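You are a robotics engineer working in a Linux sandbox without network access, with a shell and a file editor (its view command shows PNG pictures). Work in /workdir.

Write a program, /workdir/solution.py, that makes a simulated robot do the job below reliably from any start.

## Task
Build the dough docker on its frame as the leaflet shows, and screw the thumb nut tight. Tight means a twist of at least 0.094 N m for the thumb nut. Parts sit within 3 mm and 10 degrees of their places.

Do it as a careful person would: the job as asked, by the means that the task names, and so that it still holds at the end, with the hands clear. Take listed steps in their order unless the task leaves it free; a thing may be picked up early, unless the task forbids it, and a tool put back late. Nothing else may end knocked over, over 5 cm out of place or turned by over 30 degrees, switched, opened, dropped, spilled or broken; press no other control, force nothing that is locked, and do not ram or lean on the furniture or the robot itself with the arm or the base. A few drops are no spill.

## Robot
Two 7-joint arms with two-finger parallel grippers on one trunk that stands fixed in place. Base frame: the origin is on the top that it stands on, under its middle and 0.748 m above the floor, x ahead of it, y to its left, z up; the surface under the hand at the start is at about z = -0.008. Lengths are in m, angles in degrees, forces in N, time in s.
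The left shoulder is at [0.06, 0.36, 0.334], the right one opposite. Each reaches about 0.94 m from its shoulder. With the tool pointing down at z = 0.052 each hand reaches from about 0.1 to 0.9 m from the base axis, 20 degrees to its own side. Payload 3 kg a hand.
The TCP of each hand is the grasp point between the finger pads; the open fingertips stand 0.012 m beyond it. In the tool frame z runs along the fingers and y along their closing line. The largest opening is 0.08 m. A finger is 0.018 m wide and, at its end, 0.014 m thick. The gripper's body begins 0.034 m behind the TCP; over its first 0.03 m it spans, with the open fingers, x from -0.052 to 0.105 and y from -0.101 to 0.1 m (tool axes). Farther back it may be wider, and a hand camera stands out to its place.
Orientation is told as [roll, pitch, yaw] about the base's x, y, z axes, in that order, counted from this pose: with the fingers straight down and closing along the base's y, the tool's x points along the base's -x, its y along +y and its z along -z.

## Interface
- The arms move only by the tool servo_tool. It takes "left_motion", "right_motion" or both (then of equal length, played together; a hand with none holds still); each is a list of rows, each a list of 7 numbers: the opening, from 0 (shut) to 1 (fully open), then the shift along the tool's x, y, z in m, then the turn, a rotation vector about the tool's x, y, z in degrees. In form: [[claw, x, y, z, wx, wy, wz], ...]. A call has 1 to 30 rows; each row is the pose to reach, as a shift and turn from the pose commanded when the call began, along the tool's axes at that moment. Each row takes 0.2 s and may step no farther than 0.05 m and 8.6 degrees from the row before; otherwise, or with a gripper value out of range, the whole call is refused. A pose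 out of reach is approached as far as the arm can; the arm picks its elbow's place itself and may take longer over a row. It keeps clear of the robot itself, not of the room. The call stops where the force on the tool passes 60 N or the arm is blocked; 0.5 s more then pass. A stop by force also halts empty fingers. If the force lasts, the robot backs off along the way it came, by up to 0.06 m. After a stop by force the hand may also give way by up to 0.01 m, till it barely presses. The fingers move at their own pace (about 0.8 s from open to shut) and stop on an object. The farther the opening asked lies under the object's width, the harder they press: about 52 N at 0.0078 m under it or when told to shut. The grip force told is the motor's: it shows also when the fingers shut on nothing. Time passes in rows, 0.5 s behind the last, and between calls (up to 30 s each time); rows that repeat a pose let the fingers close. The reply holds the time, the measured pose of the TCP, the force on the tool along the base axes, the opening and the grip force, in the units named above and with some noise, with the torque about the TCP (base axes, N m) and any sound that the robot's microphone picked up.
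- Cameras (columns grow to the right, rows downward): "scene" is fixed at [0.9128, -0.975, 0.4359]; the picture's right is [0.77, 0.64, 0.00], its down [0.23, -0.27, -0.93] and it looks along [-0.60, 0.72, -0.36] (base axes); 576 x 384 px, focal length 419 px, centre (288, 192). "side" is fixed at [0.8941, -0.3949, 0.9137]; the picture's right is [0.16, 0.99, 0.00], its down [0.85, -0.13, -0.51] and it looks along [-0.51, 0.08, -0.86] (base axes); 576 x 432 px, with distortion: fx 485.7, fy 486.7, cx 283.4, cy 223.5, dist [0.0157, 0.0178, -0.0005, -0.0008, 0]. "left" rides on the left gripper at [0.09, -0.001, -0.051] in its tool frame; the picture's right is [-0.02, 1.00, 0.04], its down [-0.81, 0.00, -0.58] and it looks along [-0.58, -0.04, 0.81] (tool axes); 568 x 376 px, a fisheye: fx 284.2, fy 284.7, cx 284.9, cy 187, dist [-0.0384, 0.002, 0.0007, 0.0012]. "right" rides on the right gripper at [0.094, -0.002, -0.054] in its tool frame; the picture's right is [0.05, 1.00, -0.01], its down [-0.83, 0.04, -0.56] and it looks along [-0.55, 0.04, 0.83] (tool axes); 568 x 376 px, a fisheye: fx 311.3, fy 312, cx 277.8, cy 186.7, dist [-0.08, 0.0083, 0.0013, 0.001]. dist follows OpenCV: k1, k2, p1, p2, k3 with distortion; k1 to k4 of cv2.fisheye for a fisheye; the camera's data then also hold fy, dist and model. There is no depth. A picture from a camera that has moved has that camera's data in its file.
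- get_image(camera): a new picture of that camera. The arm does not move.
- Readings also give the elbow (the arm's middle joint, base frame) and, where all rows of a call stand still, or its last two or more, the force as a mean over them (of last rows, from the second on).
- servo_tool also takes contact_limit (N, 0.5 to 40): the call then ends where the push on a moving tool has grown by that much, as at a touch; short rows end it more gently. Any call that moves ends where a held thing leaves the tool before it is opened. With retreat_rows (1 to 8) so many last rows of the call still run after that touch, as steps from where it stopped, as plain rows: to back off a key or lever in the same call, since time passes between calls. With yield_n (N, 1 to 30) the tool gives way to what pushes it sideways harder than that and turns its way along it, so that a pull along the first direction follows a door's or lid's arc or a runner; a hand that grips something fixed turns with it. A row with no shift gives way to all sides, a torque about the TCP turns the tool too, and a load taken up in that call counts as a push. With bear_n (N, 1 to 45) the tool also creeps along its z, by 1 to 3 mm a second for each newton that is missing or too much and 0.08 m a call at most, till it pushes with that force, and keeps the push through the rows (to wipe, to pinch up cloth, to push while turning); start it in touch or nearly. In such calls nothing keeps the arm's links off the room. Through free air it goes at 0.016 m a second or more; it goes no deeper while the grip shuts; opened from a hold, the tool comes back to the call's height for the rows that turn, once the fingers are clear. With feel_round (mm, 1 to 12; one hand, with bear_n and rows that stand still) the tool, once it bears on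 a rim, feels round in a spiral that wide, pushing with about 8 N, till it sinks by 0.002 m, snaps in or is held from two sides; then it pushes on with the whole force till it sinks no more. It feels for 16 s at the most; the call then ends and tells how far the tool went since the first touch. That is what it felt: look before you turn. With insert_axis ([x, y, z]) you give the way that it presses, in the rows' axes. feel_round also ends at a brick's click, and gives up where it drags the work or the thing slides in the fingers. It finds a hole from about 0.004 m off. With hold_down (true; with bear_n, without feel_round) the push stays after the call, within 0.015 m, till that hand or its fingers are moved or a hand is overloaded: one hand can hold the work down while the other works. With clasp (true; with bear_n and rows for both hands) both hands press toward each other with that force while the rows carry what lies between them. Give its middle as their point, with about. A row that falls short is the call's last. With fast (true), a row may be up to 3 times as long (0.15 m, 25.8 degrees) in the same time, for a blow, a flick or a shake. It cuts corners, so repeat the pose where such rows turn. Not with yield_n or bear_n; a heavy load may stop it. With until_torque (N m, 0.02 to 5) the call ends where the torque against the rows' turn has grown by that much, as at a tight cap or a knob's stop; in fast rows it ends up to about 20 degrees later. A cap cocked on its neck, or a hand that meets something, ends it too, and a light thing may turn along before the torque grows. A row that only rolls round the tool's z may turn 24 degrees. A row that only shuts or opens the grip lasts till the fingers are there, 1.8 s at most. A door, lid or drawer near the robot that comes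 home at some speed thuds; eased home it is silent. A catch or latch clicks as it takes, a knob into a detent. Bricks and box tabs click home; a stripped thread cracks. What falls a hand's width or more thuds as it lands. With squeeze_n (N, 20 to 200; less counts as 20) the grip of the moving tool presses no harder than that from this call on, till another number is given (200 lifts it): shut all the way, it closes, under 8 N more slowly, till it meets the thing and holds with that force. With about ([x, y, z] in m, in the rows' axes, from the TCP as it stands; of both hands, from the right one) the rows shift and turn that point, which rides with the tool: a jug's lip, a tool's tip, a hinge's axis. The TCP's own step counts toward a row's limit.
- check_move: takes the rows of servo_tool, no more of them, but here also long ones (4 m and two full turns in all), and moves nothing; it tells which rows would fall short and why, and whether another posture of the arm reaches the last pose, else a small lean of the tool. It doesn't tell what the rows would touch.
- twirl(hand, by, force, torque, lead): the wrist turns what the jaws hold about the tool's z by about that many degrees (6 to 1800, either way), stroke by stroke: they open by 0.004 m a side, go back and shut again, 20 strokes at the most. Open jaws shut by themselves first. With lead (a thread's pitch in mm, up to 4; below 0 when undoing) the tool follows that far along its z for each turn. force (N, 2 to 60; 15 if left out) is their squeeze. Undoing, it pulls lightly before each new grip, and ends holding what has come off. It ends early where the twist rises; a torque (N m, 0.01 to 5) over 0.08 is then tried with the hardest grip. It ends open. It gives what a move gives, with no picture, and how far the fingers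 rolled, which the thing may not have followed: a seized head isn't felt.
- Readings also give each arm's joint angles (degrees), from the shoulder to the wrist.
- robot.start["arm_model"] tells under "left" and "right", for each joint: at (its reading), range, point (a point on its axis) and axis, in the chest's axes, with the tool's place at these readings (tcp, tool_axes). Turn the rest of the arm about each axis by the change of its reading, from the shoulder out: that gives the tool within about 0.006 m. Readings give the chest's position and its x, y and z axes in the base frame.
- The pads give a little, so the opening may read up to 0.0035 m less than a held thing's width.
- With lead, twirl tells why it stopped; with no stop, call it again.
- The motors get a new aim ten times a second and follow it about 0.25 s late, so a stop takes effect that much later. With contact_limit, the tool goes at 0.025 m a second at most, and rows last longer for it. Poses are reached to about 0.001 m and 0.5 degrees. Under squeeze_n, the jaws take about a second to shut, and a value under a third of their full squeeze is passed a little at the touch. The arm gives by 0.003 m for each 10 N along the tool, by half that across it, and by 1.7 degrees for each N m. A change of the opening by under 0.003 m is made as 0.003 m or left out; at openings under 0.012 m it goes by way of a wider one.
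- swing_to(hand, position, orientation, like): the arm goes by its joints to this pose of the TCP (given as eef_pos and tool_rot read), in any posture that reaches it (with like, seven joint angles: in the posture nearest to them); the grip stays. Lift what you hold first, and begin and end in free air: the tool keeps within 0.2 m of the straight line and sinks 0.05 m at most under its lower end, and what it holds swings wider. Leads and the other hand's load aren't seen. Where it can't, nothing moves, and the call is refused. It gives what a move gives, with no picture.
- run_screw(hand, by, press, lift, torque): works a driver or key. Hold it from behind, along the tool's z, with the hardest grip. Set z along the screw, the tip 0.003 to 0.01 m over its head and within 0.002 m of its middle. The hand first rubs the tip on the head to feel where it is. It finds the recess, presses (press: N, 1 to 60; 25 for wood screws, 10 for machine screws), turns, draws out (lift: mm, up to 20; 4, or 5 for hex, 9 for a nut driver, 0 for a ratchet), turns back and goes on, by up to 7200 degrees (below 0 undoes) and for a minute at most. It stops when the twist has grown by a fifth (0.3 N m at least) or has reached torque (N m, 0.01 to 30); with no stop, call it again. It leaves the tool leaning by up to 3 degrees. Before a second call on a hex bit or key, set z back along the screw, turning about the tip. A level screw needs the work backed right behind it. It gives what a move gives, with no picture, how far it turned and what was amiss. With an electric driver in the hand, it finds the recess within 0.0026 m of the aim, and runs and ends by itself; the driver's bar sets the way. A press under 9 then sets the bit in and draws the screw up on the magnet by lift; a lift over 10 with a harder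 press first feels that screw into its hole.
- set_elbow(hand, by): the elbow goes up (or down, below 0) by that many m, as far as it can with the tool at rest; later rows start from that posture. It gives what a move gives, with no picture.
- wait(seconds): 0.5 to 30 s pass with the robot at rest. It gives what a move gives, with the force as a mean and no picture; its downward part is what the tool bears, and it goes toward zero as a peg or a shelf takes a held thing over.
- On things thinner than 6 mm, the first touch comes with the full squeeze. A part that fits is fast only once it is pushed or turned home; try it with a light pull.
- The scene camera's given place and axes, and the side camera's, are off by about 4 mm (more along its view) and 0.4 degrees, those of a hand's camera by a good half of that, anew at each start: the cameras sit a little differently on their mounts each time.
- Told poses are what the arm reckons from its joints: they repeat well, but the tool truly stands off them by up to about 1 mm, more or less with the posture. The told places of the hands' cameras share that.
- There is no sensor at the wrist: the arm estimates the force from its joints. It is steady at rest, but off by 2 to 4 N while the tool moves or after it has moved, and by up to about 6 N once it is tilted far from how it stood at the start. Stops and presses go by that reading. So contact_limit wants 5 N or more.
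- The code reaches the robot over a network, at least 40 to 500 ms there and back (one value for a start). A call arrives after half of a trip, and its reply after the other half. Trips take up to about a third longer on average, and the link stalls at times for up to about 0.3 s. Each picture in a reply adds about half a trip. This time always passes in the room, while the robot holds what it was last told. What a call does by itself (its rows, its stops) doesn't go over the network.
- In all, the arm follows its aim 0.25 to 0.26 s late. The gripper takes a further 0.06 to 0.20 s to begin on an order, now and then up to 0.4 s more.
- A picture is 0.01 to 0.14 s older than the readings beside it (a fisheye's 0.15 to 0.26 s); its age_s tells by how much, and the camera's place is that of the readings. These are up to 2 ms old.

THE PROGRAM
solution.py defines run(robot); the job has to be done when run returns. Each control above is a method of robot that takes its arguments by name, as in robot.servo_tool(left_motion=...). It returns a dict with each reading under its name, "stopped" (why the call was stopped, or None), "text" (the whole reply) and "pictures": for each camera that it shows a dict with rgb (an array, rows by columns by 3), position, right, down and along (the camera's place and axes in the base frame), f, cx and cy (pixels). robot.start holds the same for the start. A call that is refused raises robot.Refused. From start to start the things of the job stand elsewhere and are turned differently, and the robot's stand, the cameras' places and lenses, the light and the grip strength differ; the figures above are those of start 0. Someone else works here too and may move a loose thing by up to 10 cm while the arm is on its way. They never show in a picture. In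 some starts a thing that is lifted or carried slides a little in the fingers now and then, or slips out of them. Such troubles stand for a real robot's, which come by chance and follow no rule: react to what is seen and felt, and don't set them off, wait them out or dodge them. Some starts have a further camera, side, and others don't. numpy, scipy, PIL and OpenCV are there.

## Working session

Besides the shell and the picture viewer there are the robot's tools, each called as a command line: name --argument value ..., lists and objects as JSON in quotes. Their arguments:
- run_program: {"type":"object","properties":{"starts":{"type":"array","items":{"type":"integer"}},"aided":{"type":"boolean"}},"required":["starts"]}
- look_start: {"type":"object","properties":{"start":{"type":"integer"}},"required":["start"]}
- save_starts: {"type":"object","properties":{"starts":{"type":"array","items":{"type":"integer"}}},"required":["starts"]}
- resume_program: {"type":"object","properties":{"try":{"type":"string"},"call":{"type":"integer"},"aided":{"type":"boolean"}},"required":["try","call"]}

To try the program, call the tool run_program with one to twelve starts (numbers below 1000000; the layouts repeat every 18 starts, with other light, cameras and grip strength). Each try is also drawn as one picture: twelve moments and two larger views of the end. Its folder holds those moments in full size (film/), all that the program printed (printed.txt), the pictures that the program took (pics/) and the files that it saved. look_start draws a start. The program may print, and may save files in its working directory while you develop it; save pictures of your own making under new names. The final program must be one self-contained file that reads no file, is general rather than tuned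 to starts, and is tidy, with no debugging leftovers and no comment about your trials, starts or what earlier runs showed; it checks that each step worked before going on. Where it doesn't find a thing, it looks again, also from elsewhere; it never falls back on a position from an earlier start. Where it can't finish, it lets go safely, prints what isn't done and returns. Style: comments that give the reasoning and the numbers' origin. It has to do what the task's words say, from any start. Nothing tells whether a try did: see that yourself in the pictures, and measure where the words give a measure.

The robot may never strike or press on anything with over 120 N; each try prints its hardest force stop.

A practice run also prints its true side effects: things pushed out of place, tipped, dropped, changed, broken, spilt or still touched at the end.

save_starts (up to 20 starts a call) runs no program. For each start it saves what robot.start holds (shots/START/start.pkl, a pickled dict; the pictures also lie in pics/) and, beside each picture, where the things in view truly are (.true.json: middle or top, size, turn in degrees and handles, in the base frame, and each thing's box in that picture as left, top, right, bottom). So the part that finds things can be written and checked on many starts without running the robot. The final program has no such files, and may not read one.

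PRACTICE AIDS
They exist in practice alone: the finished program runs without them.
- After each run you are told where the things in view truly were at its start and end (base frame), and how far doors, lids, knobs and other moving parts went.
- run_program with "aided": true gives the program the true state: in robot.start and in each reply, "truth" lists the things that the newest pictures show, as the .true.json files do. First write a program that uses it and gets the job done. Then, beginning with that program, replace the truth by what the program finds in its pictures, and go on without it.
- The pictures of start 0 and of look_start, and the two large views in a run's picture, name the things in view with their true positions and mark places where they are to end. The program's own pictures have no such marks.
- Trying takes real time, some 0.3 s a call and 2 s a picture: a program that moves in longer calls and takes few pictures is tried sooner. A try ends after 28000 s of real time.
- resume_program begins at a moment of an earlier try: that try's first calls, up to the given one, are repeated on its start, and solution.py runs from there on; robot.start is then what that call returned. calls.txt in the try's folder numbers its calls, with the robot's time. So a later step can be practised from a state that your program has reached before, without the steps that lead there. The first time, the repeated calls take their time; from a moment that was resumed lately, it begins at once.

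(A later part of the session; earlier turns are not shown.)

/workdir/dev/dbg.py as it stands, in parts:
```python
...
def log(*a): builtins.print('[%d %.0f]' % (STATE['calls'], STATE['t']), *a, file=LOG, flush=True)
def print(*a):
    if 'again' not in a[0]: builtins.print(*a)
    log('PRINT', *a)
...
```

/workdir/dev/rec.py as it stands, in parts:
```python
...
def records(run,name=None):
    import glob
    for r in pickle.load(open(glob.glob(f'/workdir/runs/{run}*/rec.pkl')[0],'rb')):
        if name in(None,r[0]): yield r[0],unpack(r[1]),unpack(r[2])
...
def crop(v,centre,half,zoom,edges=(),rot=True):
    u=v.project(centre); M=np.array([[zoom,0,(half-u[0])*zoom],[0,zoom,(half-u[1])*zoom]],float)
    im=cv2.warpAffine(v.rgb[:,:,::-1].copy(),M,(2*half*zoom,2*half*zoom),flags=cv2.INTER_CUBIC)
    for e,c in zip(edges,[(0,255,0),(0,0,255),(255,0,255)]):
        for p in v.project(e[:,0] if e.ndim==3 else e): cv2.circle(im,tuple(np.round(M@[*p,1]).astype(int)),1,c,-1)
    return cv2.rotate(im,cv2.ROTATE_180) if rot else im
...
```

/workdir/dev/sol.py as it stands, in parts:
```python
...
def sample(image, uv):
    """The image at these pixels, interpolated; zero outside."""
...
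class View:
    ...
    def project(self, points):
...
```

run_program --starts '[126,131,132,134,136,139,143,146,147,151,138,145]' --aided true

```text
start 126: the program ran to its end; ended at 1538 s after 858 calls; force stops 0; side effects: none; picture: runs/022_start126/film.png
truly, at the start (base frame, m): end bush middle [0.317, -0.448, -0.004], turned 95.0 degrees; spiked disc middle [0.587, -0.561, -0.003], turned 28.0 degrees; spacer middle [0.435, -0.219, -0.003], turned 34.0 degrees; spiked disc middle [0.279, 0.019, -0.003], turned -107.0 degrees; spacer middle [0.056, -0.202, -0.003], turned -129.0 degrees; spiked disc middle [0.154, 0.028, -0.003], turned -106.0 degrees; spacer middle [0.375, -0.415, -0.003], turned 46.0 degrees; spiked disc middle [0.546, -0.235, -0.003], turned -8.0 degrees; spacer middle [0.329, -0.361, -0.003], turned -158.0 degrees; spiked disc middle [0.364, -0.137, -0.003], turned 54.0 degrees; spacer middle [0.665, -0.52, -0.003], turned -127.0 degrees; spiked disc middle [0.281, -0.126, -0.003], turned -72.0 degrees; end bush middle [0.379, -0.311, -0.004], turned -104.0 degrees; thumb nut middle [0.217, -0.211, 0.002], turned -175.0 degrees; leaflet middle [0.687, -0.055, 0.125], turned -40.0 degrees; docker frame middle [0.438, -0.287, 0.083], turned -43.0 degrees
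truly, at the end (base frame, m): end bush middle [0.374, -0.224, 0.146], turned 136.0 degrees; spiked disc middle [0.374, -0.224, 0.137], turned -42.0 degrees; spacer middle [0.373, -0.225, 0.067], turned 89.0 degrees; spiked disc middle [0.374, -0.225, 0.097], turned -65.0 degrees; spacer middle [0.373, -0.224, 0.107], turned -69.0 degrees; spiked disc middle [0.374, -0.225, 0.117], turned -39.0 degrees; spacer middle [0.373, -0.225, 0.087], turned 90.0 degrees; spiked disc middle [0.373, -0.225, 0.077], turned -90.0 degrees; spacer middle [0.373, -0.226, 0.047], turned 159.0 degrees; spiked disc middle [0.372, -0.226, 0.037], turned -15.0 degrees; spacer middle [0.374, -0.224, 0.127], turned -27.0 degrees; spiked disc middle [0.373, -0.225, 0.057], turned -101.0 degrees; end bush middle [0.372, -0.225, 0.028], turned -110.0 degrees; thumb nut middle [0.374, -0.224, 0.163], turned 105.0 degrees
Done: all parts are on the axle, and the thumb nut is tight.

start 131: the program ran to its end; ended at 145 s after 65 calls; force stops 0; side effects: pricker spacer is still touched; picture: runs/022_start131/film.png
truly, at the start (base frame, m): end bush middle [0.223, 0.008, -0.004], turned 17.0 degrees; spiked disc middle [0.586, 0.461, -0.002], turned 179.0 degrees; spacer middle [0.337, 0.251, -0.003], turned 37.0 degrees; spiked disc middle [0.487, 0.392, -0.002], turned 94.0 degrees; spacer middle [0.307, 0.035, -0.003], turned 119.0 degrees; spiked disc middle [0.38, 0.358, -0.002], turned -55.0 degrees; spacer middle [0.436, 0.175, -0.003], turned 90.0 degrees; spiked disc middle [0.457, 0.08, -0.002], turned 161.0 degrees; spacer middle [0.217, 0.289, -0.003], turned 33.0 degrees; spiked disc middle [0.469, 0.491, -0.002], turned -88.0 degrees; spacer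 middle [0.288, 0.346, -0.003], turned -145.0 degrees; spiked disc middle [0.186, 0.169, -0.002], turned 21.0 degrees; end bush middle [0.485, 0.183, -0.004], turned 92.0 degrees; thumb nut middle [0.388, 0.046, 0.003], turned -55.0 degrees; leaflet middle [0.565, -0.042, 0.128], turned -131.0 degrees; docker frame middle [0.321, 0.148, 0.091], turned -133.0 degrees
truly, at the end (base frame, m): end bush middle [0.223, 0.008, -0.004], turned 17.0 degrees; spiked disc middle [0.586, 0.461, -0.002], turned 179.0 degrees; spacer middle [0.271, -0.144, 0.607], turned 162.0 degrees; spiked disc middle [0.487, 0.392, -0.002], turned 94.0 degrees; spacer middle [0.307, 0.035, -0.003], turned 119.0 degrees; spiked disc middle [0.38, 0.358, -0.002], turned -55.0 degrees; spacer middle [0.436, 0.175, -0.003], turned 90.0 degrees; spiked disc middle [0.457, 0.08, -0.002], turned 161.0 degrees; spacer middle [0.217, 0.289, -0.003], turned 33.0 degrees; spiked disc middle [0.469, 0.491, -0.002], turned -88.0 degrees; spacer middle [0.288, 0.346, -0.003], turned -145.0 degrees; spiked disc middle [0.186, 0.169, -0.002], turned 21.0 degrees; end bush middle [0.485, 0.183, -0.004], turned 92.0 degrees; thumb nut middle [0.388, 0.046, 0.003], turned -55.0 degrees
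Not done: the next end bush could not be fitted. Still to be fitted: end bush, spiked disc, spacer, spiked disc, spacer, spiked disc, spacer, spiked disc, spacer, spiked disc, spacer, spiked disc, end bush, thumb nut.

start 132: the program ran to its end; ended at 1544 s after 758 calls; force stops 0; side effects: none; picture: runs/022_start132/film.png
truly, at the start (base frame, m): end bush middle [0.383, -0.454, -0.002], turned 99.0 degrees; spiked disc middle [0.174, 0.102, -0.001], turned 66.0 degrees; spacer middle [0.312, -0.329, -0.001], turned 130.0 degrees; spiked disc middle [0.315, -0.08, -0.001], turned -141.0 degrees; spacer middle [0.461, -0.086, -0.001], turned 135.0 degrees; spiked disc middle [0.143, -0.025, -0.001], turned -175.0 degrees; spacer middle [0.589, -0.328, -0.001], turned -135.0 degrees; spiked disc middle [0.255, -0.413, -0.001], turned -36.0 degrees; spacer middle [0.566, -0.192, -0.001], turned 76.0 degrees; spiked disc middle [0.24, -0.102, -0.001], turned 174.0 degrees; spacer middle [0.521, -0.167, -0.001], turned -31.0 degrees; spiked disc middle [0.189, -0.225, -0.001], turned -77.0 degrees; end bush middle [0.44, -0.198, -0.002], turned 1.0 degrees; thumb nut middle [0.585, -0.246, 0.005], turned -158.0 degrees; leaflet middle [0.658, -0.019, 0.127], turned -49.0 degrees; docker frame middle [0.399, -0.226, 0.09], turned -45.0 degrees
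truly, at the end (base frame, m): end bush middle [0.33, -0.157, 0.157], turned 97.0 degrees; spiked disc middle [0.33, -0.157, 0.148], turned 45.0 degrees; spacer middle [0.33, -0.157, 0.074], turned 99.0 degrees; spiked disc middle [0.33, -0.157, 0.042], turned -135.0 degrees; spacer middle [0.33, -0.157, 0.052], turned 154.0 degrees; spiked disc middle [0.33, -0.157, 0.105], turned 135.0 degrees; spacer middle [0.33, -0.157, 0.137], turned -90.0 degrees; spiked disc middle [0.33, -0.157, 0.126], turned 16.0 degrees; spacer middle [0.33, -0.156, 0.116], turned 91.0 degrees; spiked disc middle [0.33, -0.157, 0.063], turned 169.0 degrees; spacer middle [0.33, -0.157, 0.095], turned -32.0 degrees; spiked disc middle [0.33, -0.157, 0.084], turned -107.0 degrees; end bush middle [0.33, -0.157, 0.032], turned 51.0 degrees; thumb nut middle [0.33, -0.157, 0.175], turned -88.0 degrees
Done: all parts are on the axle, and the thumb nut is tight.

start 134: the program ran to its end; ended at 1172 s after 568 calls; force stops 1, the hardest at 145 N; side effects: none; picture: runs/022_start134/film.png
truly, at the start (base frame, m): end bush middle [0.432, 0.37, 0.001], turned -96.0 degrees; spiked disc middle [0.765, 0.302, 0.003], turned 68.0 degrees; spacer middle [0.209, 0.026, 0.002], turned 125.0 degrees; spiked disc middle [0.657, 0.245, 0.003], turned -48.0 degrees; spacer middle [0.577, 0.323, 0.002], turned 161.0 degrees; spiked disc middle [0.467, 0.054, 0.003], turned 168.0 degrees; spacer middle [0.314, 0.017, 0.002], turned -97.0 degrees; spiked disc middle [0.184, 0.178, 0.003], turned 65.0 degrees; spacer middle [0.018, 0.144, 0.002], turned 124.0 degrees; spiked disc middle [0.409, 0.004, 0.003], turned 139.0 degrees; spacer middle [0.332, -0.035,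 0.002], turned 68.0 degrees; spiked disc middle [0.466, 0.45, 0.003], turned 38.0 degrees; end bush middle [0.263, 0.038, 0.001], turned -10.0 degrees; thumb nut middle [0.378, 0.263, 0.008], turned -163.0 degrees; leaflet middle [0.632, -0.068, 0.131], turned -139.0 degrees; docker frame middle [0.363, 0.125, 0.086], turned -141.0 degrees
truly, at the end (base frame, m): end bush middle [0.434, 0.182, 0.033], turned -106.0 degrees; spiked disc middle [0.435, 0.182, 0.138], turned 69.0 degrees; spacer middle [0.435, 0.182, 0.109], turned 148.0 degrees; spiked disc middle [0.435, 0.182, 0.08], turned -51.0 degrees; spacer middle [0.434, 0.182, 0.051], turned 154.0 degrees; spiked disc middle [0.434, 0.182, 0.042], turned -170.0 degrees; spacer middle [0.435, 0.182, 0.071], turned 73.0 degrees; spiked disc middle [0.435, 0.182, 0.1], turned 69.0 degrees; spacer middle [0.435, 0.182, 0.129], turned 102.0 degrees; spiked disc middle [0.435, 0.183, 0.061], turned -113.0 degrees; spacer middle [0.435, 0.183, 0.09], turned 112.0 degrees; spiked disc middle [0.435, 0.182, 0.119], turned 40.0 degrees; end bush middle [0.435, 0.182, 0.147], turned 0.0 degrees; thumb nut middle [0.435, 0.182, 0.163], turned 156.0 degrees
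Done: all parts are on the axle, and the thumb nut is tight.

start 136: the program ran to its end; ended at 875 s after 613 calls; force stops 0; side effects: none; picture: runs/022_start136/film.png
truly, at the start (base frame, m): end bush middle [0.631, -0.223, -0.005], turned -17.0 degrees; spiked disc middle [0.161, 0.105, -0.004], turned -129.0 degrees; spacer middle [0.423, -0.067, -0.004], turned -44.0 degrees; spiked disc middle [0.096, 0.172, -0.004], turned 131.0 degrees; spacer middle [0.349, -0.36, -0.004], turned -136.0 degrees; spiked disc middle [0.144, -0.01, -0.004], turned 174.0 degrees; spacer middle [0.348, 0.022, -0.004], turned -32.0 degrees; spiked disc middle [0.47, -0.128, -0.004], turned -13.0 degrees; spacer middle [0.388, 0.072, -0.004], turned 176.0 degrees; spiked disc middle [0.46, -0.018, -0.004], turned 10.0 degrees; spacer middle [0.37, -0.274, -0.004], turned 176.0 degrees; spiked disc middle [0.302, -0.152, -0.004], turned 44.0 degrees; end bush middle [0.226, -0.09, -0.005], turned -70.0 degrees; thumb nut middle [0.453, -0.346, 0.001], turned -22.0 degrees; leaflet middle [0.632, 0.048, 0.115], turned -36.0 degrees; docker frame middle [0.347, -0.112, 0.08], turned -47.0 degrees
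truly, at the end (base frame, m): end bush middle [0.631, -0.223, -0.005], turned -17.0 degrees; spiked disc middle [0.169, 0.106, -0.004], turned -122.0 degrees; spacer middle [0.286, -0.046, 0.065], turned -25.0 degrees; spiked disc middle [0.096, 0.172, -0.004], turned 131.0 degrees; spacer middle [0.349, -0.36, -0.004], turned -136.0 degrees; spiked disc middle [0.144, -0.01, -0.004], turned 174.0 degrees; spacer middle [0.286, -0.046, 0.045], turned 48.0 degrees; spiked disc middle [0.47, -0.128, -0.004], turned -13.0 degrees; spacer middle [0.388, 0.072, -0.004], turned 176.0 degrees; spiked disc middle [0.286, -0.046, 0.055], turned 42.0 degrees; spacer middle [0.37, -0.274, -0.004], turned 176.0 degrees; spiked disc middle [0.286, -0.046, 0.035], turned -77.0 degrees; end bush middle [0.285, -0.046, 0.027], turned -23.0 degrees; thumb nut middle [0.453, -0.346, 0.001], turned -22.0 degrees
Not done: the next spiked disc could not be fitted. Still to be fitted: spiked disc, spacer, spiked disc, spacer, spiked disc, spacer, spiked disc, end bush, thumb nut.

start 139: the program ran to its end; ended at 1198 s after 603 calls; force stops 0; side effects: none; picture: runs/022_start139/film.png
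truly, at the start (base frame, m): end bush middle [0.499, -0.382, 0.003], turned -177.0 degrees; spiked disc middle [0.307, -0.081, 0.005], turned 27.0 degrees; spacer middle [0.234, -0.382, 0.004], turned -32.0 degrees; spiked disc middle [0.225, 0.014, 0.005], turned 107.0 degrees; spacer middle [0.506, -0.552, 0.004], turned 49.0 degrees; spiked disc middle [0.228, -0.247, 0.005], turned -104.0 degrees; spacer middle [0.271, -0.449, 0.004], turned -124.0 degrees; spiked disc middle [0.483, -0.002, 0.005], turned -79.0 degrees; spacer middle [0.491, -0.451, 0.004], turned 60.0 degrees; spiked disc middle [0.435, -0.2, 0.005], turned -51.0 degrees; spacer middle [0.348, -0.516, 0.004], turned -15.0 degrees; spiked disc middle [0.42, -0.111, 0.005], turned -39.0 degrees; end bush middle [0.41, -0.41, 0.003], turned -150.0 degrees; thumb nut middle [0.451, -0.279, 0.01], turned 169.0 degrees; docker frame middle [0.353, -0.375, 0.095], turned -88.0 degrees; leaflet middle [0.68, -0.336, 0.124], turned -78.0 degrees
truly, at the end (base frame, m): end bush middle [0.35, -0.278, 0.038], turned -170.0 degrees; spiked disc middle [0.349, -0.278, 0.109], turned 31.0 degrees; spacer middle [0.35, -0.278, 0.057], turned -137.0 degrees; spiked disc middle [0.349, -0.278, 0.151], turned 90.0 degrees; spacer middle [0.349, -0.278, 0.141], turned 48.0 degrees; spiked disc middle [0.35, -0.278, 0.068], turned -58.0 degrees; spacer middle [0.35, -0.278, 0.078], turned 25.0 degrees; spiked disc middle [0.349, -0.278, 0.13], turned -89.0 degrees; spacer middle [0.349, -0.278, 0.099], turned 60.0 degrees; spiked disc middle [0.35, -0.277, 0.047], turned -86.0 degrees; spacer middle [0.349, -0.278, 0.12], turned -46.0 degrees; spiked disc middle [0.349, -0.278, 0.089], turned -58.0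 degrees; end bush middle [0.349, -0.278, 0.161], turned 120.0 degrees; thumb nut middle [0.349, -0.278, 0.178], turned 177.0 degrees
Done: all parts are on the axle, and the thumb nut is tight.

start 143: the program ran to its end; ended at 1693 s after 1057 calls; force stops 0; side effects: none; picture: runs/022_start143/film.png
truly, at the start (base frame, m): end bush middle [0.595, -0.143, -0.002], turned 83.0 degrees; spiked disc middle [0.217, 0.017, 0.0], turned -38.0 degrees; spacer middle [0.44, -0.44, -0.001], turned -106.0 degrees; spiked disc middle [0.351, -0.105, 0.0], turned 17.0 degrees; spacer middle [0.646, -0.39, -0.001], turned 107.0 degrees; spiked disc middle [0.146, -0.106, 0.0], turned 116.0 degrees; spacer middle [0.427, -0.138, -0.001], turned 108.0 degrees; spiked disc middle [0.462, -0.055, 0.0], turned 149.0 degrees; spacer middle [0.473, -0.401, -0.001], turned 38.0 degrees; spiked disc middle [0.317, -0.26, 0.0], turned -135.0 degrees; spacer middle [0.707, -0.296, -0.001], turned -99.0 degrees; spiked disc middle [0.194, -0.349, 0.0], turned -124.0 degrees; end bush middle [0.558, -0.324, -0.002], turned -132.0 degrees; thumb nut middle [0.563, -0.195, 0.005], turned -3.0 degrees; leaflet middle [0.664, 0.037, 0.119], turned -48.0 degrees; docker frame middle [0.463, -0.223, 0.09], turned -39.0 degrees
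truly, at the end (base frame, m): end bush middle [0.387, -0.161, 0.033], turned 68.0 degrees; spiked disc middle [0.388, -0.16, 0.105], turned -38.0 degrees; spacer middle [0.387, -0.16, 0.094], turned -105.0 degrees; spiked disc middle [0.387, -0.161, 0.084], turned -9.0 degrees; spacer middle [0.388, -0.16, 0.136], turned 106.0 degrees; spiked disc middle [0.388, -0.16, 0.126], turned 142.0 degrees; spacer middle [0.387, -0.161, 0.053], turned 106.0 degrees; spiked disc middle [0.387, -0.161, 0.063], turned 142.0 degrees; spacer middle [0.387, -0.161, 0.074], turned 99.0 degrees; spiked disc middle [0.387, -0.161, 0.042], turned -159.0 degrees; spacer middle [0.388, -0.16, 0.115], turned -98.0 degrees; spiked disc middle [0.388, -0.16, 0.147], turned -98.0 degrees; end bush middle [0.388, -0.159, 0.156], turned 175.0 degrees; thumb nut middle [0.388, -0.159, 0.174], turned 168.0 degrees
Done: all parts are on the axle, and the thumb nut is tight.

start 146: the program ran to its end; ended at 1172 s after 636 calls; force stops 0; side effects: none; picture: runs/022_start146/film.png
truly, at the start (base frame, m): end bush middle [0.329, -0.065, 0.001], turned -99.0 degrees; spiked disc middle [0.273, -0.19, 0.002], turned -95.0 degrees; spacer middle [0.455, -0.154, 0.002], turned 7.0 degrees; spiked disc middle [0.441, 0.189, 0.002], turned -125.0 degrees; spacer middle [0.494, -0.43, 0.002], turned -27.0 degrees; spiked disc middle [0.118, -0.063, 0.002], turned -19.0 degrees; spacer middle [0.333, -0.488, 0.002], turned -8.0 degrees; spiked disc middle [0.451, -0.035, 0.002], turned -46.0 degrees; spacer middle [0.259, -0.269, 0.002], turned 104.0 degrees; spiked disc middle [0.533, -0.264, 0.002], turned -22.0 degrees; spacer middle [0.336, -0.436, 0.002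], turned 48.0 degrees; spiked disc middle [0.265, -0.445, 0.002], turned 90.0 degrees; end bush middle [0.564, -0.155, 0.001], turned -12.0 degrees; thumb nut middle [0.517, 0.078, 0.007], turned 137.0 degrees; docker frame middle [0.399, -0.259, 0.088], turned -86.0 degrees; leaflet middle [0.715, -0.21, 0.124], turned -81.0 degrees
truly, at the end (base frame, m): end bush middle [0.395, -0.166, 0.151], turned -101.0 degrees; spiked disc middle [0.393, -0.166, 0.042], turned -56.0 degrees; spacer middle [0.394, -0.166, 0.072], turned 8.0 degrees; spiked disc middle [0.395, -0.166, 0.142], turned -147.0 degrees; spacer middle [0.394, -0.166, 0.112], turned -29.0 degrees; spiked disc middle [0.394, -0.166, 0.102], turned -116.0 degrees; spacer middle [0.395, -0.166, 0.132], turned 45.0 degrees; spiked disc middle [0.394, -0.166, 0.062], turned -56.0 degrees; spacer middle [0.394, -0.166, 0.052], turned 152.0 degrees; spiked disc middle [0.394, -0.166, 0.082], turned 34.0 degrees; spacer middle [0.394, -0.166, 0.092], turned 85.0 degrees; spiked disc middle [0.395, -0.166, 0.122], turned 124.0 degrees; end bush middle [0.393, -0.166, 0.033], turned 43.0 degrees; thumb nut middle [0.396, -0.166, 0.168], turned -77.0 degrees
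Done: all parts are on the axle, and the thumb nut is tight.

start 147: the program ran to its end; ended at 1424 s after 679 calls; force stops 0; side effects: none; picture: runs/022_start147/film.png
truly, at the start (base frame, m): end bush middle [0.218, 0.135, -0.001], turned 149.0 degrees; spiked disc middle [0.645, 0.457, 0.0], turned -118.0 degrees; spacer middle [0.367, 0.244, 0.0], turned -59.0 degrees; spiked disc middle [0.683, 0.282, 0.0], turned 159.0 degrees; spacer middle [0.373, 0.058, 0.0], turned 126.0 degrees; spiked disc middle [0.54, 0.26, 0.0], turned -165.0 degrees; spacer middle [0.408, 0.103, 0.0], turned 130.0 degrees; spiked disc middle [0.58, 0.178, 0.0], turned -57.0 degrees; spacer middle [0.299, 0.224, 0.0], turned -132.0 degrees; spiked disc middle [0.333, 0.323, 0.0], turned -47.0 degrees; spacer middle [0.109, 0.135, 0.0], turned -137.0 degrees; spiked disc middle [0.431, 0.426, 0.0], turned -50.0 degrees; end bush middle [0.275, 0.01, -0.001], turned 23.0 degrees; thumb nut middle [0.182, 0.186, 0.006], turned 114.0 degrees; docker frame middle [0.362, 0.139, 0.088], turned -138.0 degrees; leaflet middle [0.61, -0.101, 0.118], turned -141.0 degrees
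truly, at the end (base frame, m): end bush middle [0.432, 0.201, 0.032], turned 129.0 degrees; spiked disc middle [0.433, 0.199, 0.144], turned -132.0 degrees; spacer middle [0.432, 0.201, 0.052], turned -9.0 degrees; spiked disc middle [0.433, 0.2, 0.123], turned 164.0 degrees; spacer middle [0.433, 0.2, 0.113], turned 118.0 degrees; spiked disc middle [0.433, 0.2, 0.041], turned 179.0 degrees; spacer middle [0.433, 0.2, 0.072], turned 93.0 degrees; spiked disc middle [0.433, 0.2, 0.062], turned -15.0 degrees; spacer middle [0.433, 0.2, 0.093], turned -143.0 degrees; spiked disc middle [0.433, 0.2, 0.082], turned 0.0 degrees; spacer middle [0.433, 0.2, 0.133], turned -168.0 degrees; spiked disc middle [0.433, 0.2, 0.103], turned -42.0 degrees; end bush middle [0.434, 0.199, 0.153], turned 121.0 degrees; thumb nut middle [0.434, 0.199, 0.17], turned 109.0 degrees
Done: all parts are on the axle, and the thumb nut is tight.

start 151: the program ran to its end; ended at 560 s after 355 calls; force stops 0; side effects: none; picture: runs/022_start151/film.png
truly, at the start (base frame, m): end bush middle [0.431, -0.022, -0.005], turned -165.0 degrees; spiked disc middle [0.239, 0.538, -0.004], turned -101.0 degrees; spacer middle [0.28, -0.037, -0.004], turned -90.0 degrees; spiked disc middle [0.261, 0.649, -0.004], turned 152.0 degrees; spacer middle [0.373, -0.056, -0.004], turned -168.0 degrees; spiked disc middle [0.271, 0.444, -0.004], turned 152.0 degrees; spacer middle [0.376, 0.059, -0.004], turned 31.0 degrees; spiked disc middle [0.505, 0.434, -0.004], turned -81.0 degrees; spacer middle [0.487, 0.176, -0.004], turned 30.0 degrees; spiked disc middle [0.526, 0.285, -0.004], turned -161.0 degrees; spacer middle [0.291, 0.07, -0.004], turned 159.0 degrees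; spiked disc middle [0.462, 0.588, -0.004], turned -171.0 degrees; end bush middle [0.332, 0.371, -0.005], turned 37.0 degrees; thumb nut middle [0.252, 0.289, 0.001], turned 9.0 degrees; docker frame middle [0.392, 0.247, 0.08], turned -96.0 degrees; leaflet middle [0.715, 0.373, 0.131], turned -97.0 degrees
truly, at the end (base frame, m): end bush middle [0.431, -0.022, -0.005], turned -165.0 degrees; spiked disc middle [0.239, 0.538, -0.004], turned -101.0 degrees; spacer middle [0.28, -0.037, -0.004], turned -90.0 degrees; spiked disc middle [0.261, 0.649, -0.004], turned 152.0 degrees; spacer middle [0.373, -0.056, -0.004], turned -168.0 degrees; spiked disc middle [0.271, 0.444, -0.004], turned 152.0 degrees; spacer middle [0.376, 0.059, -0.004], turned 31.0 degrees; spiked disc middle [0.505, 0.434, -0.004], turned -81.0 degrees; spacer middle [0.487, 0.176, -0.004], turned 30.0 degrees; spiked disc middle [0.526, 0.285, -0.004], turned -161.0 degrees; spacer middle [0.291, 0.07, -0.004], turned 159.0 degrees; spiked disc middle [0.462, 0.588, -0.004], turned -171.0 degrees; end bush middle [0.376, 0.47, -0.005], turned 48.0 degrees; thumb nut middle [0.252, 0.289, 0.001], turned 9.0 degrees
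Not done: the next end bush could not be fitted. Still to be fitted: end bush, spiked disc, spacer, spiked disc, spacer, spiked disc, spacer, spiked disc, spacer, spiked disc, spacer, spiked disc, end bush, thumb nut.

start 138: the program ran to its end; ended at 1404 s after 912 calls; force stops 0; side effects: none; picture: runs/022_start138/film.png
truly, at the start (base frame, m): end bush middle [0.253, -0.247, 0.001], turned 1.0 degrees; spiked disc middle [0.139, 0.0, 0.003], turned 120.0 degrees; spacer middle [0.558, -0.48, 0.002], turned 31.0 degrees; spiked disc middle [0.052, -0.204, 0.003], turned 55.0 degrees; spacer middle [0.535, -0.359, 0.002], turned 104.0 degrees; spiked disc middle [0.633, -0.473, 0.003], turned -177.0 degrees; spacer middle [0.474, -0.108, 0.002], turned 155.0 degrees; spiked disc middle [0.495, -0.241, 0.003], turned 13.0 degrees; spacer middle [0.416, -0.077, 0.002], turned -113.0 degrees; spiked disc middle [0.281, -0.343, 0.003], turned -21.0 degrees; spacer middle [0.318, -0.163, 0.002], turned -150.0 degrees; spiked disc middle [0.659, -0.38, 0.003], turned 71.0 degrees; end bush middle [0.2, -0.075, 0.001], turned 147.0 degrees; thumb nut middle [0.425, -0.181, 0.008], turned -86.0 degrees; leaflet middle [0.627, -0.02, 0.123], turned -49.0 degrees; docker frame middle [0.416, -0.311, 0.089], turned -50.0 degrees
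truly, at the end (base frame, m): end bush middle [0.356, -0.239, 0.034], turned 77.0 degrees; spiked disc middle [0.357, -0.239, 0.083], turned 99.0 degrees; spacer middle [0.358, -0.237, 0.134], turned 17.0 degrees; spiked disc middle [0.052, -0.204, 0.003], turned 55.0 degrees; spacer middle [0.357, -0.238, 0.113], turned 120.0 degrees; spiked disc middle [0.357, -0.238, 0.124], turned -168.0 degrees; spacer middle [0.357, -0.239, 0.093], turned 154.0 degrees; spiked disc middle [0.356, -0.238, 0.063], turned 39.0 degrees; spacer middle [0.356, -0.239, 0.073], turned -113.0 degrees; spiked disc middle [0.356, -0.239, 0.043], turned -25.0 degrees; spacer middle [0.356, -0.239, 0.053], turned -135.0 degrees; spiked disc middle [0.357, -0.238, 0.103], turned 69.0 degrees; end bush middle [0.2, -0.075, 0.001], turned 147.0 degrees; thumb nut middle [0.425, -0.181, 0.008], turned -86.0 degrees
Not done: no spiked disc was found that a hand can pick up. Still to be fitted: spiked disc, end bush, thumb nut.

start 145: the program ran to its end; ended at 773 s after 524 calls; force stops 0; side effects: none; picture: runs/022_start145/film.png
truly, at the start (base frame, m): end bush middle [0.175, 0.117, 0.002], turned -106.0 degrees; spiked disc middle [0.725, 0.427, 0.003], turned -64.0 degrees; spacer middle [0.313, 0.014, 0.003], turned -180.0 degrees; spiked disc middle [0.519, 0.343, 0.003], turned 88.0 degrees; spacer middle [0.103, 0.168, 0.003], turned 31.0 degrees; spiked disc middle [0.53, 0.244, 0.003], turned -141.0 degrees; spacer middle [0.246, -0.014, 0.003], turned 170.0 degrees; spiked disc middle [0.661, 0.165, 0.003], turned 172.0 degrees; spacer middle [0.293, 0.332, 0.003], turned -70.0 degrees; spiked disc middle [0.466, 0.458, 0.003], turned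 -84.0 degrees; spacer middle [0.248, 0.248, 0.003], turned -169.0 degrees; spiked disc middle [0.316, 0.253, 0.003], turned -135.0 degrees; end bush middle [0.446, 0.07, 0.002], turned -150.0 degrees; thumb nut middle [0.579, 0.321, 0.008], turned -76.0 degrees; leaflet middle [0.525, -0.121, 0.13], turned -150.0 degrees; docker frame middle [0.337, 0.117, 0.091], turned -141.0 degrees
truly, at the end (base frame, m): end bush middle [0.175, 0.117, 0.002], turned -106.0 degrees; spiked disc middle [0.725, 0.427, 0.003], turned -64.0 degrees; spacer middle [0.313, 0.014, 0.003], turned -180.0 degrees; spiked disc middle [0.519, 0.343, 0.003], turned 88.0 degrees; spacer middle [0.103, 0.168, 0.003], turned 31.0 degrees; spiked disc middle [0.579, 0.208, 0.003], turned -171.0 degrees; spacer middle [0.246, -0.014, 0.003], turned 170.0 degrees; spiked disc middle [0.661, 0.165, 0.003], turned 172.0 degrees; spacer middle [0.293, 0.332, 0.003], turned -70.0 degrees; spiked disc middle [0.466, 0.458, 0.003], turned -84.0 degrees; spacer middle [0.412, 0.176, 0.055], turned -170.0 degrees; spiked disc middle [0.412, 0.177, 0.045], turned -141.0 degrees; end bush middle [0.412, 0.177, 0.035], turned -35.0 degrees; thumb nut middle [0.579, 0.321, 0.008], turned -76.0 degrees
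Not done: the next spiked disc could not be fitted. Still to be fitted: spiked disc, spacer, spiked disc, spacer, spiked disc, spacer, spiked disc, spacer, spiked disc, end bush, thumb nut.
```

```bash
cd /workdir/runs
cat > ../dev/sum.sh <<'E'
#!/bin/bash
for d in /workdir/runs/$1_start*; do echo -n "${d##*start}: "; grep PRINT $d/log.txt | cut -d' ' -f4- | sed 's/Trying again: //; s/the //g; s/spiked //; s/end bush/bush/; s/thumb //; s/ in fingers//; s/Still to be.*//; s/Done:.*/DONE/' | sort | uniq -c | awk '{$1=$1; printf "%s ", $0}'; grep -c ELBOW $d/log.txt; done
E
chmod +x ../dev/sum.sh; ../dev/sum.sh 022; grep -n -B7 -A4 "145 N" 022_start134/log.txt | head -14 | cut -c1-420
```

```text
126: 1 DONE 2 bush did not go onto axle. 1 disc slipped out of fingers. 6 fingers did not close on nut as they should. 3 no hand can get at disc. 5 nut has slid. 6
131: 1 Not done: next bush could not be fitted. 39 there is no room to set a part down. 4
132: 1 DONE 3 disc did not go onto axle. 1 disc is no longer where it was. 2 spacer did not go onto axle. 16
134: 1 DONE 1 bush did not go onto axle. 14
136: 1 Not done: next disc could not be fitted. 1 right hand did not get through. 12
138: 1 Not done: no disc was found that a hand can pick up. 1 bush is no longer where it was. 8 no hand can get at disc. 2 spacer did not go onto axle. 48
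139: 1 DONE 1 fingers did not close on bush as they should. 26
143: 1 DONE 1 disc is no longer where it was. 3 no hand can get at disc. 35
145: 1 Not done: next disc could not be fitted. 4
146: 1 DONE 1 disc has slid. 1 fingers did not close on bush as they should. 8
147: 1 DONE 2 disc has slid. 15
151: 1 Not done: next bush could not be fitted. 168
151-[360 648] reach spacer left [ 20.  145.7  13.1] [-66.4  15. ] aside 0 spare 10.7
152-[361 648] part [ 17.7 144.5  -2.2] k 0.958 share 0.93 spacer true-fit [ 0.3 -0.5 -0.8] tilt 0
153-[363 654]   ELBOW left 0.181 [25.7, -31.2, 89.3, 170.9, 66.6, 46.5, -17.4]
154-[363 654] reach spacer left [ 17.7 144.5  13.1] [-66.4  15. ] aside 0 spare 12.0
155-[364 654] part [ 17.5 144.4  -2.2] k 0.957 share 0.89 spacer true-fit [ 0.5 -0.4 -0.8] tilt 0
156-[365 658]   ELBOW left 0.201 [3.2, -32.4, 118.2, 167.6, 83.5, 41.1, -27.9]
157-[366 661]   ELBOW left 0.207 [1.9, -33.7, 120.2, 167.0, 85.2, 41.4, -28.7]
158:[366 661]   servo_tool {'contact_limit': 6} [ 17.8 144.6  11.8] F [-0.8, 1.4, -2.6] T [-0.13, 0.08, -0.09] w 0.033 stops so far: 1, the hardest at 145 N | stopped in row 9 (left hand): the force on the tool passed its limit at 145 N (the readings are from after the stop); the commanded pose is now the measured one
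159-[367 663]   ELBOW left 0.206 [2.1, -33.5, 119.8, 167.1, 84.7, 41.4, -28.5]
160-[368 665]   ELBOW left 0.206 [2.1, -33.5, 119.8, 167.1, 84.7, 41.4, -28.5]
161-[369 667]   ELBOW left 0.17 [26.0, -28.8, 88.2, 171.2, 64.6, 44.4, -16.1]
162-[371 673]   ELBOW left 0.211 [48.7, -69.9, 33.1, 163.2, 31.1, 84.0, -13.9]
--
215-[506 912] part [377.9 263.7  -2.6] k 0.946 share 0.71 thumb nut true-fit [ 0.1 -0.7 -0.4] tilt 0
```

```bash
cd /workdir/runs; for s in 136 145 151; do echo == $s; grep -E "reach|check|PRINT" 022_start$s/log.txt | tail -7 | cut -c1-210; done; echo == 131; grep -E "reach|check" 022_start131/log.txt | tail -3 | cut -c1-200; echo == 138;  grep -E "reach|check" 022_start138/log.txt | tail -3 | cut -c1-250; echo == 126; grep -E "held.*nut" 022_start126/log.txt | sed 's/thumb nut //; s/\] \(held\|part\) \[[^]]*\]/] \1/' | cut -c1-150 | head -12; grep -B3 -A8 "slipped" 022_start126/log.txt | cut -c1-330
```

```text
== 136
[556 795] reach spiked disc right [168.6 105.9   5.5] [88.3  8. ] aside 0 spare 14.9
[559 797] reach spiked disc right [169.4 105.6   5.5] [88.2  8. ] aside 0 spare 15.0
[574 818] reach spiked disc right [168.8 105.3   5.5] [88.3  8. ] aside 0 spare 14.6
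[577 820] reach spiked disc right [169.3 104.7   5.5] [88.6  8. ] aside 0 spare 14.5
[592 842] reach spiked disc right [168.4 105.1   5.6] [88.3  8. ] aside 0 spare 14.2
[595 844] reach spiked disc right [169.3 105.1   5.6] [88.7  8. ] aside 0 spare 14.7
[608 865] PRINT Not done: the next spiked disc could not be fitted. Still to be fitted: spiked disc, spacer, spiked disc, spacer, spiked disc, spacer, spiked disc, end bush, thumb nut.
== 145
[467 688] reach spiked disc left [577.  208.9  12. ] [-51.4   8. ] aside 0 spare 15.0
[470 691] reach spiked disc left [577.6 208.9  12. ] [-51.1   8. ] aside 0 spare 15.0
[485 714] reach spiked disc left [577.  209.6  12. ] [-51.4   8. ] aside 0 spare 15.0
[488 716] reach spiked disc left [578.7 209.5  12. ] [-51.5   8. ] aside 0 spare 15.0
[503 740] reach spiked disc left [577.9 208.7  12. ] [-51.4   8. ] aside 0 spare 15.0
[506 742] reach spiked disc left [578.1 208.6  12. ] [-51.   8.] aside 0 spare 15.0
[519 764] PRINT Not done: the next spiked disc could not be fitted. Still to be fitted: spiked disc, spacer, spiked disc, spacer, spiked disc, spacer, spiked disc, spacer, spiked disc, end bush, thumb nut.
== 151
[262 416] reach end bush left [374.5 470.7   5.3] [-96.1  -7. ] aside 0 spare 15.0
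[277 439] reach end bush left [375.  470.7   5.2] [-96.1  -7. ] aside 0 spare 15.0
[292 462] reach end bush left [375.5 470.9   4.9] [-96.1  -7. ] aside 0 spare 15.0
[307 485] reach end bush left [375.2 470.8   5. ] [-96.1  -7. ] aside 0 spare 15.0
[322 508] reach end bush left [375.7 471.4   5.2] [-96.1  -7. ] aside 0 spare 15.0
[337 530] reach end bush left [375.6 470.7   5.1] [-96.1  -7. ] aside 0 spare 15.0
[350 551] PRINT Not done: the next end bush could not be fitted. Still to be fitted: end bush, spiked disc, spacer, spiked disc, spacer, spiked disc, spacer, spiked disc, spacer, spiked disc, spacer, spiked dis
== 131
[52 101] reach spacer right [331.3 251.8   6.8] [-27.9 -13. ] aside 0 spare 9.4
[55 104] reach spacer right [331.6 253.8   6.8] [-27.9 -13. ] aside 0 spare 10.5
== 138
[906 1351]   check right hand would fall short: row 16 (row 16: the arm would meet the robot's body; short by 0.019 m and 0.0 degrees; no clear posture reaches the last pose from here; it does with the tool turned by [-15.0, 1.0, 0.0] degrees about 
[907 1351]   check right hand would fall short: row 16 (row 16: the arm would meet the robot's body; short by 0.024 m and 0.0 degrees; no clear posture reaches the last pose from here; it does with the tool turned by [-11.0, -8.0, 5.0] degrees about
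[908 1351]   check right hand would fall short: row 17 (row 17: the arm would meet the robot's body; short by 0.029 m and 0.0 degrees; no clear posture reaches the last pose from here; it does with the tool turned by [-13.0, -4.0, -6.0] degrees abou
== 126
[593 992] held k 0.963 share 0.55 true-fit [-1.  -0.3  0.3] tilt 0 exp [ 0.1 -0.  13.1] got [-0.3 -0.2 13.2] rot [ 0.2 -2.4 -0. ]
[600 1001] held k 0.975 share 0.52 true-fit [-0.9 -2.  -0.4] tilt 0 exp [ 0.1 -0.  13.1] got [-2.   0.2 13.1] rot [ -0.2 -13.   -0.1]
[621 1034] held k 0.973 share 0.52 true-fit [-1.8 -2.2  0.4] tilt 0 exp [-0.2 -0.  13.4] got [-2.5  0.1 13.4] rot [ -0.2 -13.9  -0.1]
[631 1051] held k 0.972 share 0.43 true-fit [ 0.1 -2.6  0.3] tilt 0 exp [-0.2  0.  13.3] got [-2.3  0.2 13.3] rot [ -0.2 -14.3  -0.1]
[656 1092] held k 0.975 share 0.47 true-fit [-0.1 -3.   0.5] tilt 0 exp [-0.1 -0.  13.2] got [-2.4  0.1 13.2] rot [ -0.1 -14.2  -0. ]
[666 1108] held k 0.970 share 0.53 true-fit [ 0.2 -1.   0.5] tilt 0 exp [ 0.1  0.  13.5] got [-0.8 -0.  13.5] rot [-0.2 -3.6 -0. ]
[675 1120] held k 0.962 share 0.61 true-fit [-1.  -2.6 -0.4] tilt 0 exp [ 0.1  0.  13.5] got [-2.5 -0.  13.6] rot [  0.1 -14.6   0. ]
[692 1148] held k 0.967 share 0.64 true-fit [-1.5 -0.8  0.4] tilt 0 exp [-0.3 -0.  13.3] got [-0.6 -0.1 13.3] rot [-0.  -2.9 -0. ]
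[699 1157] held k 0.966 share 0.58 true-fit [-0.8 -0.3 -1.1] tilt 0 exp [-0.3 -0.  13.3] got [-0.7 -0.4 13.4] rot [  0.4 -14.    0.2]
[717 1186] held k 0.973 share 0.55 true-fit [-2.  -2.4  0.3] tilt 0 exp [-0.4 -0.  13.2] got [-2.7 -0.  13.2] rot [  0.  -14.4   0. ]
[727 1202] held k 0.970 share 0.46 true-fit [ 0.2 -2.6 -0.1] tilt 0 exp [ 0.2 -0.  13.1] got [-2.1  0.1 13.1] rot [ -0.1 -14.1  -0. ]
[752 1243] held k 0.972 share 0.49 true-fit [-0.2 -3.   0.3] tilt 0 exp [ 0.2 -0.  13.2] got [-2.3  0.1 13.2] rot [ -0.1 -14.2  -0.1]
[434 738]   servo_tool {'contact_limit': 6} [ 587.2 -561.5    4.3] F [-0.5, -2.5, -1.5] T [0.44, -0.09, 0.09] w 0.0662 touch
[437 742] held [ 586.9 -560.9   -8.3] k 0.981 share 0.50 spiked disc true-fit [ 0.1 -0.1  0.3] tilt 0 dyaw -0.6 exp [ 0.1 -0.  13.2] got [ 0.7  0.1 13.2] rot [ 0.4 -0.4  0.6]
[441 750]   servo_tool {} [ 403.7 -238.8  226.2] F [-0.2, -0.6, -1.9] T [0.24, -0.04, -0.02] w 0.0249 stopped in row 7 (right hand): the held thing left the tool; the commanded pose is now the measured one
[441 750] PRINT Trying again: the spiked disc slipped out of the fingers.
[442 752] PRINT Trying again: no hand can get at the spiked disc.
[442 752] PRINT Trying again: no hand can get at the spiked disc.
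[442 752] PRINT Trying again: no hand can get at the spiked disc.
[445 754]   new spiked disc [ 448.  -143.8] err 10
[448 759]   swing BAD [24.8, -6.9, 5.8, 143.7, 1.1, 43.3, -47.9] [ 30.6  -6.9   0.  143.8   0.   43.2 -47.1]
[449 761] reach spiked disc right [ 448.  -143.8    7.2] [77.7 15. ] aside 0 spare 11.0
[450 761] part [ 439.2 -142.1   -8.1] k 0.975 share 0.77 spiked disc true-fit [-1.2  0.1  0.1] tilt 0 dyaw -0.2
[452 764] reach spiked disc right [ 439.2 -142.1    7.2] [87.2 15. ] aside 0 spare 15.0
```

```bash
cd /workdir/dev; sed -n 355,372p ../runs/022_start134/calls.txt | tr '\n' ';'; echo; grep -E "^\[3(5[0-9]|60) " ../runs/022_start134/log.txt | cut -c1-200; for s in 126 143 147 139 138 132; do grep -B1 touch ../runs/022_start$s/log.txt | grep ELBOW | cut -c1-100 | head -3| sed "s/^/$s/"; done; cat > v4.py <<'E'
from rec import *
v=[r[1][0] for r in records('022_start134','measure_part') if r[1][0].call==364][0]
w=[r[1][0][0] for r in records('022_start138','note_parts')][0]
vs=[r[1][0] for r in records('022_start138','note_parts')][0]; p=np.array([.052,-.204,0]); vs=[u for u in vs if sample(u.valid,u.project(p)[None])[0]>.5]; w=min(vs,key=lambda u:np.linalg.norm(u.position-p))
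cv2.imwrite('/workdir/view/a.png',np.hstack([v.rgb[...,::-1],crop(w,p,94,2,rot=False)]))
E
python3 v4.py
```

```text
355 633.6 s check_move;356 636.1 s check_move;357 639.4 s servo_tool;358 642.7 s servo_tool;359 645.2 s swing_to;360 648.2 s servo_tool;361 648.9 s get_image;362 652.4 s check_move;363 653.6 s servo_tool;364 654.4 s get_image;365 658.3 s servo_tool;366 660.9 s servo_tool;367 663.2 s servo_tool;368 665.1 s servo_tool;369 666.9 s servo_tool;370 669.4 s check_move;371 672.6 s servo_tool;372 674.8 s swing_to;
[350 630]   check right hand would fall short: row 6, 7, 8, 9 (row 6: the arm would meet the other arm; short by 0.023 m and 3.0 degrees; no clear posture reaches the last pose from here; it does with
[351 630]   check right hand would fall short: row 9, 10, 11, 12 (row 9: the arm would meet the other arm; short by 0.023 m and 2.0 degrees; no clear posture reaches the last pose from here; it does w
[352 630]   check right hand would fall short: row 6, 7, 8, 9, 10 (row 6: the arm would meet the other arm; short by 0.02 m and 3.0 degrees; no clear posture reaches the last pose from here; it does w
[353 630]   check left hand would fall short: row 13 (row 13: the arm would meet the robot's body; short by 0.016 m and 0.0 degrees; no clear posture reaches the last pose from here; it does with the 
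[354 630]   check left hand would fall short: row 14 (row 14: the arm would meet the robot's body; short by 0.016 m and 0.0 degrees; no clear posture reaches the last pose from here; it does with the 
[355 630]   check left hand would fall short: row 14 (row 14: the arm would meet the robot's body; short by 0.016 m and 0.0 degrees; no clear posture reaches the last pose from here; it does with the 
[357 639]   ELBOW left 0.156 [-44.5, -89.5, 4.1, 147.6, 4.7, 121.5, -64.8]
[358 643]   ELBOW left 0.273 [44.9, -77.6, 41.9, 160.7, 40.8, 92.1, -8.4]
[359 645]   swing
[360 648]   ELBOW left 0.182 [25.4, -31.3, 89.1, 171.1, 66.5, 46.6, -17.8]
[360 648] reach spacer left [ 20.  145.7  13.1] [-66.4  15. ] aside 0 spare 10.7
139[247 442]   ELBOW right 0.083 [-13.8, 19.7, -24.0, 162.1, 69.8, 50.2, -4.0]
139[249 446]   ELBOW right 0.083 [-14.0, 19.5, -24.1, 162.0, 69.9, 50.3, -4.5]
138[61 120]   ELBOW left 0.136 [36.6, 64.2, 45.1, 91.9, -31.6, 44.1, -82.6]
138[70 140]   ELBOW left 0.144 [14.0, 43.4, 42.3, 129.9, -24.1, 27.9, -97.6]
138[78 153]   ELBOW left 0.102 [33.1, 35.0, 27.4, 132.2, -45.0, 21.8, -71.4]
```

View /workdir/view/a.png

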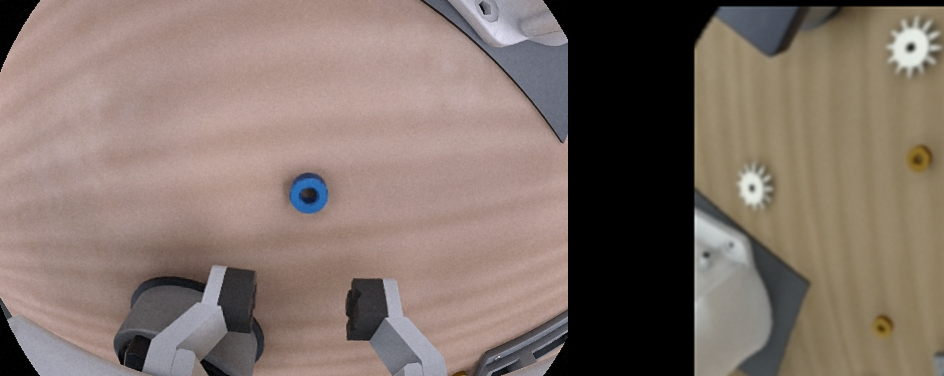

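```bash
cd /workdir/dev; grep " check " ../runs/022_start138/log.txt | sed -E 's/^\[[0-9 ]*\] *check //; s/row [0-9, ]*\(row [0-9]*: //; s/short by [^;]*;//; s/; it does with.*/ LEAN/; s/ hand would fall short://' | cut -c1-110 | sort | uniq -c | sort -rn | head -8
cat > ../solution.py <<'E'
import numpy as np
from scipy.spatial.transform import Rotation
def run(robot):
    R=Rotation.from_euler('xyz',robot.start['left_tool_rot'],degrees=True).as_matrix()@np.diag([-1,1,-1.])
    def go(ds,**k):
        o=robot.servo_tool(left_motion=[[.4,*map(float,R.T@[0,0,-d/1e3]),0,0,0] for d in ds],**k)
        print(len(ds),ds[-1],o['left_eef_pos'],o['left_force'],o['left_ft_torque'],round(o['left_joint angles'][2]),(o['stopped'] or '')[:60]); return o
    print(robot.start['left_eef_pos'],robot.start['left_force'])
    go(list(range(1,15)),contact_limit=6)
    for i in range(3):
        go([-2,-5,-5]); go(list(range(1,15)),contact_limit=6)
    go([-2,-5,-5])
    for i in range(8): go([1,1])
    robot.get_image(camera='scene')
E
```

```text
    123 right the arm would meet the robot's body;  no clear posture reaches the last pose from here LEAN
     12 left the arm is stretched;  no clear posture reaches the last pose from here)
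      6 right the arm is stretched;  no clear posture reaches the last pose from here)
      6 right joint 4, 7 at its end (1 is at the shoulder);  no clear posture reaches the last pose from here LEAN
      6 left the arm would meet the other arm;  no clear posture reaches the last pose from here)
      4 right the arm is stretched;  no clear posture reaches the last pose from here LEAN
      3 right joint 2, 4 at its end (1 is at the shoulder);  no clear posture reaches the last pose from here)
      3 right joint 2, 4 at its end (1 is at the shoulder);  no clear posture reaches the last pose from here LEAN
```

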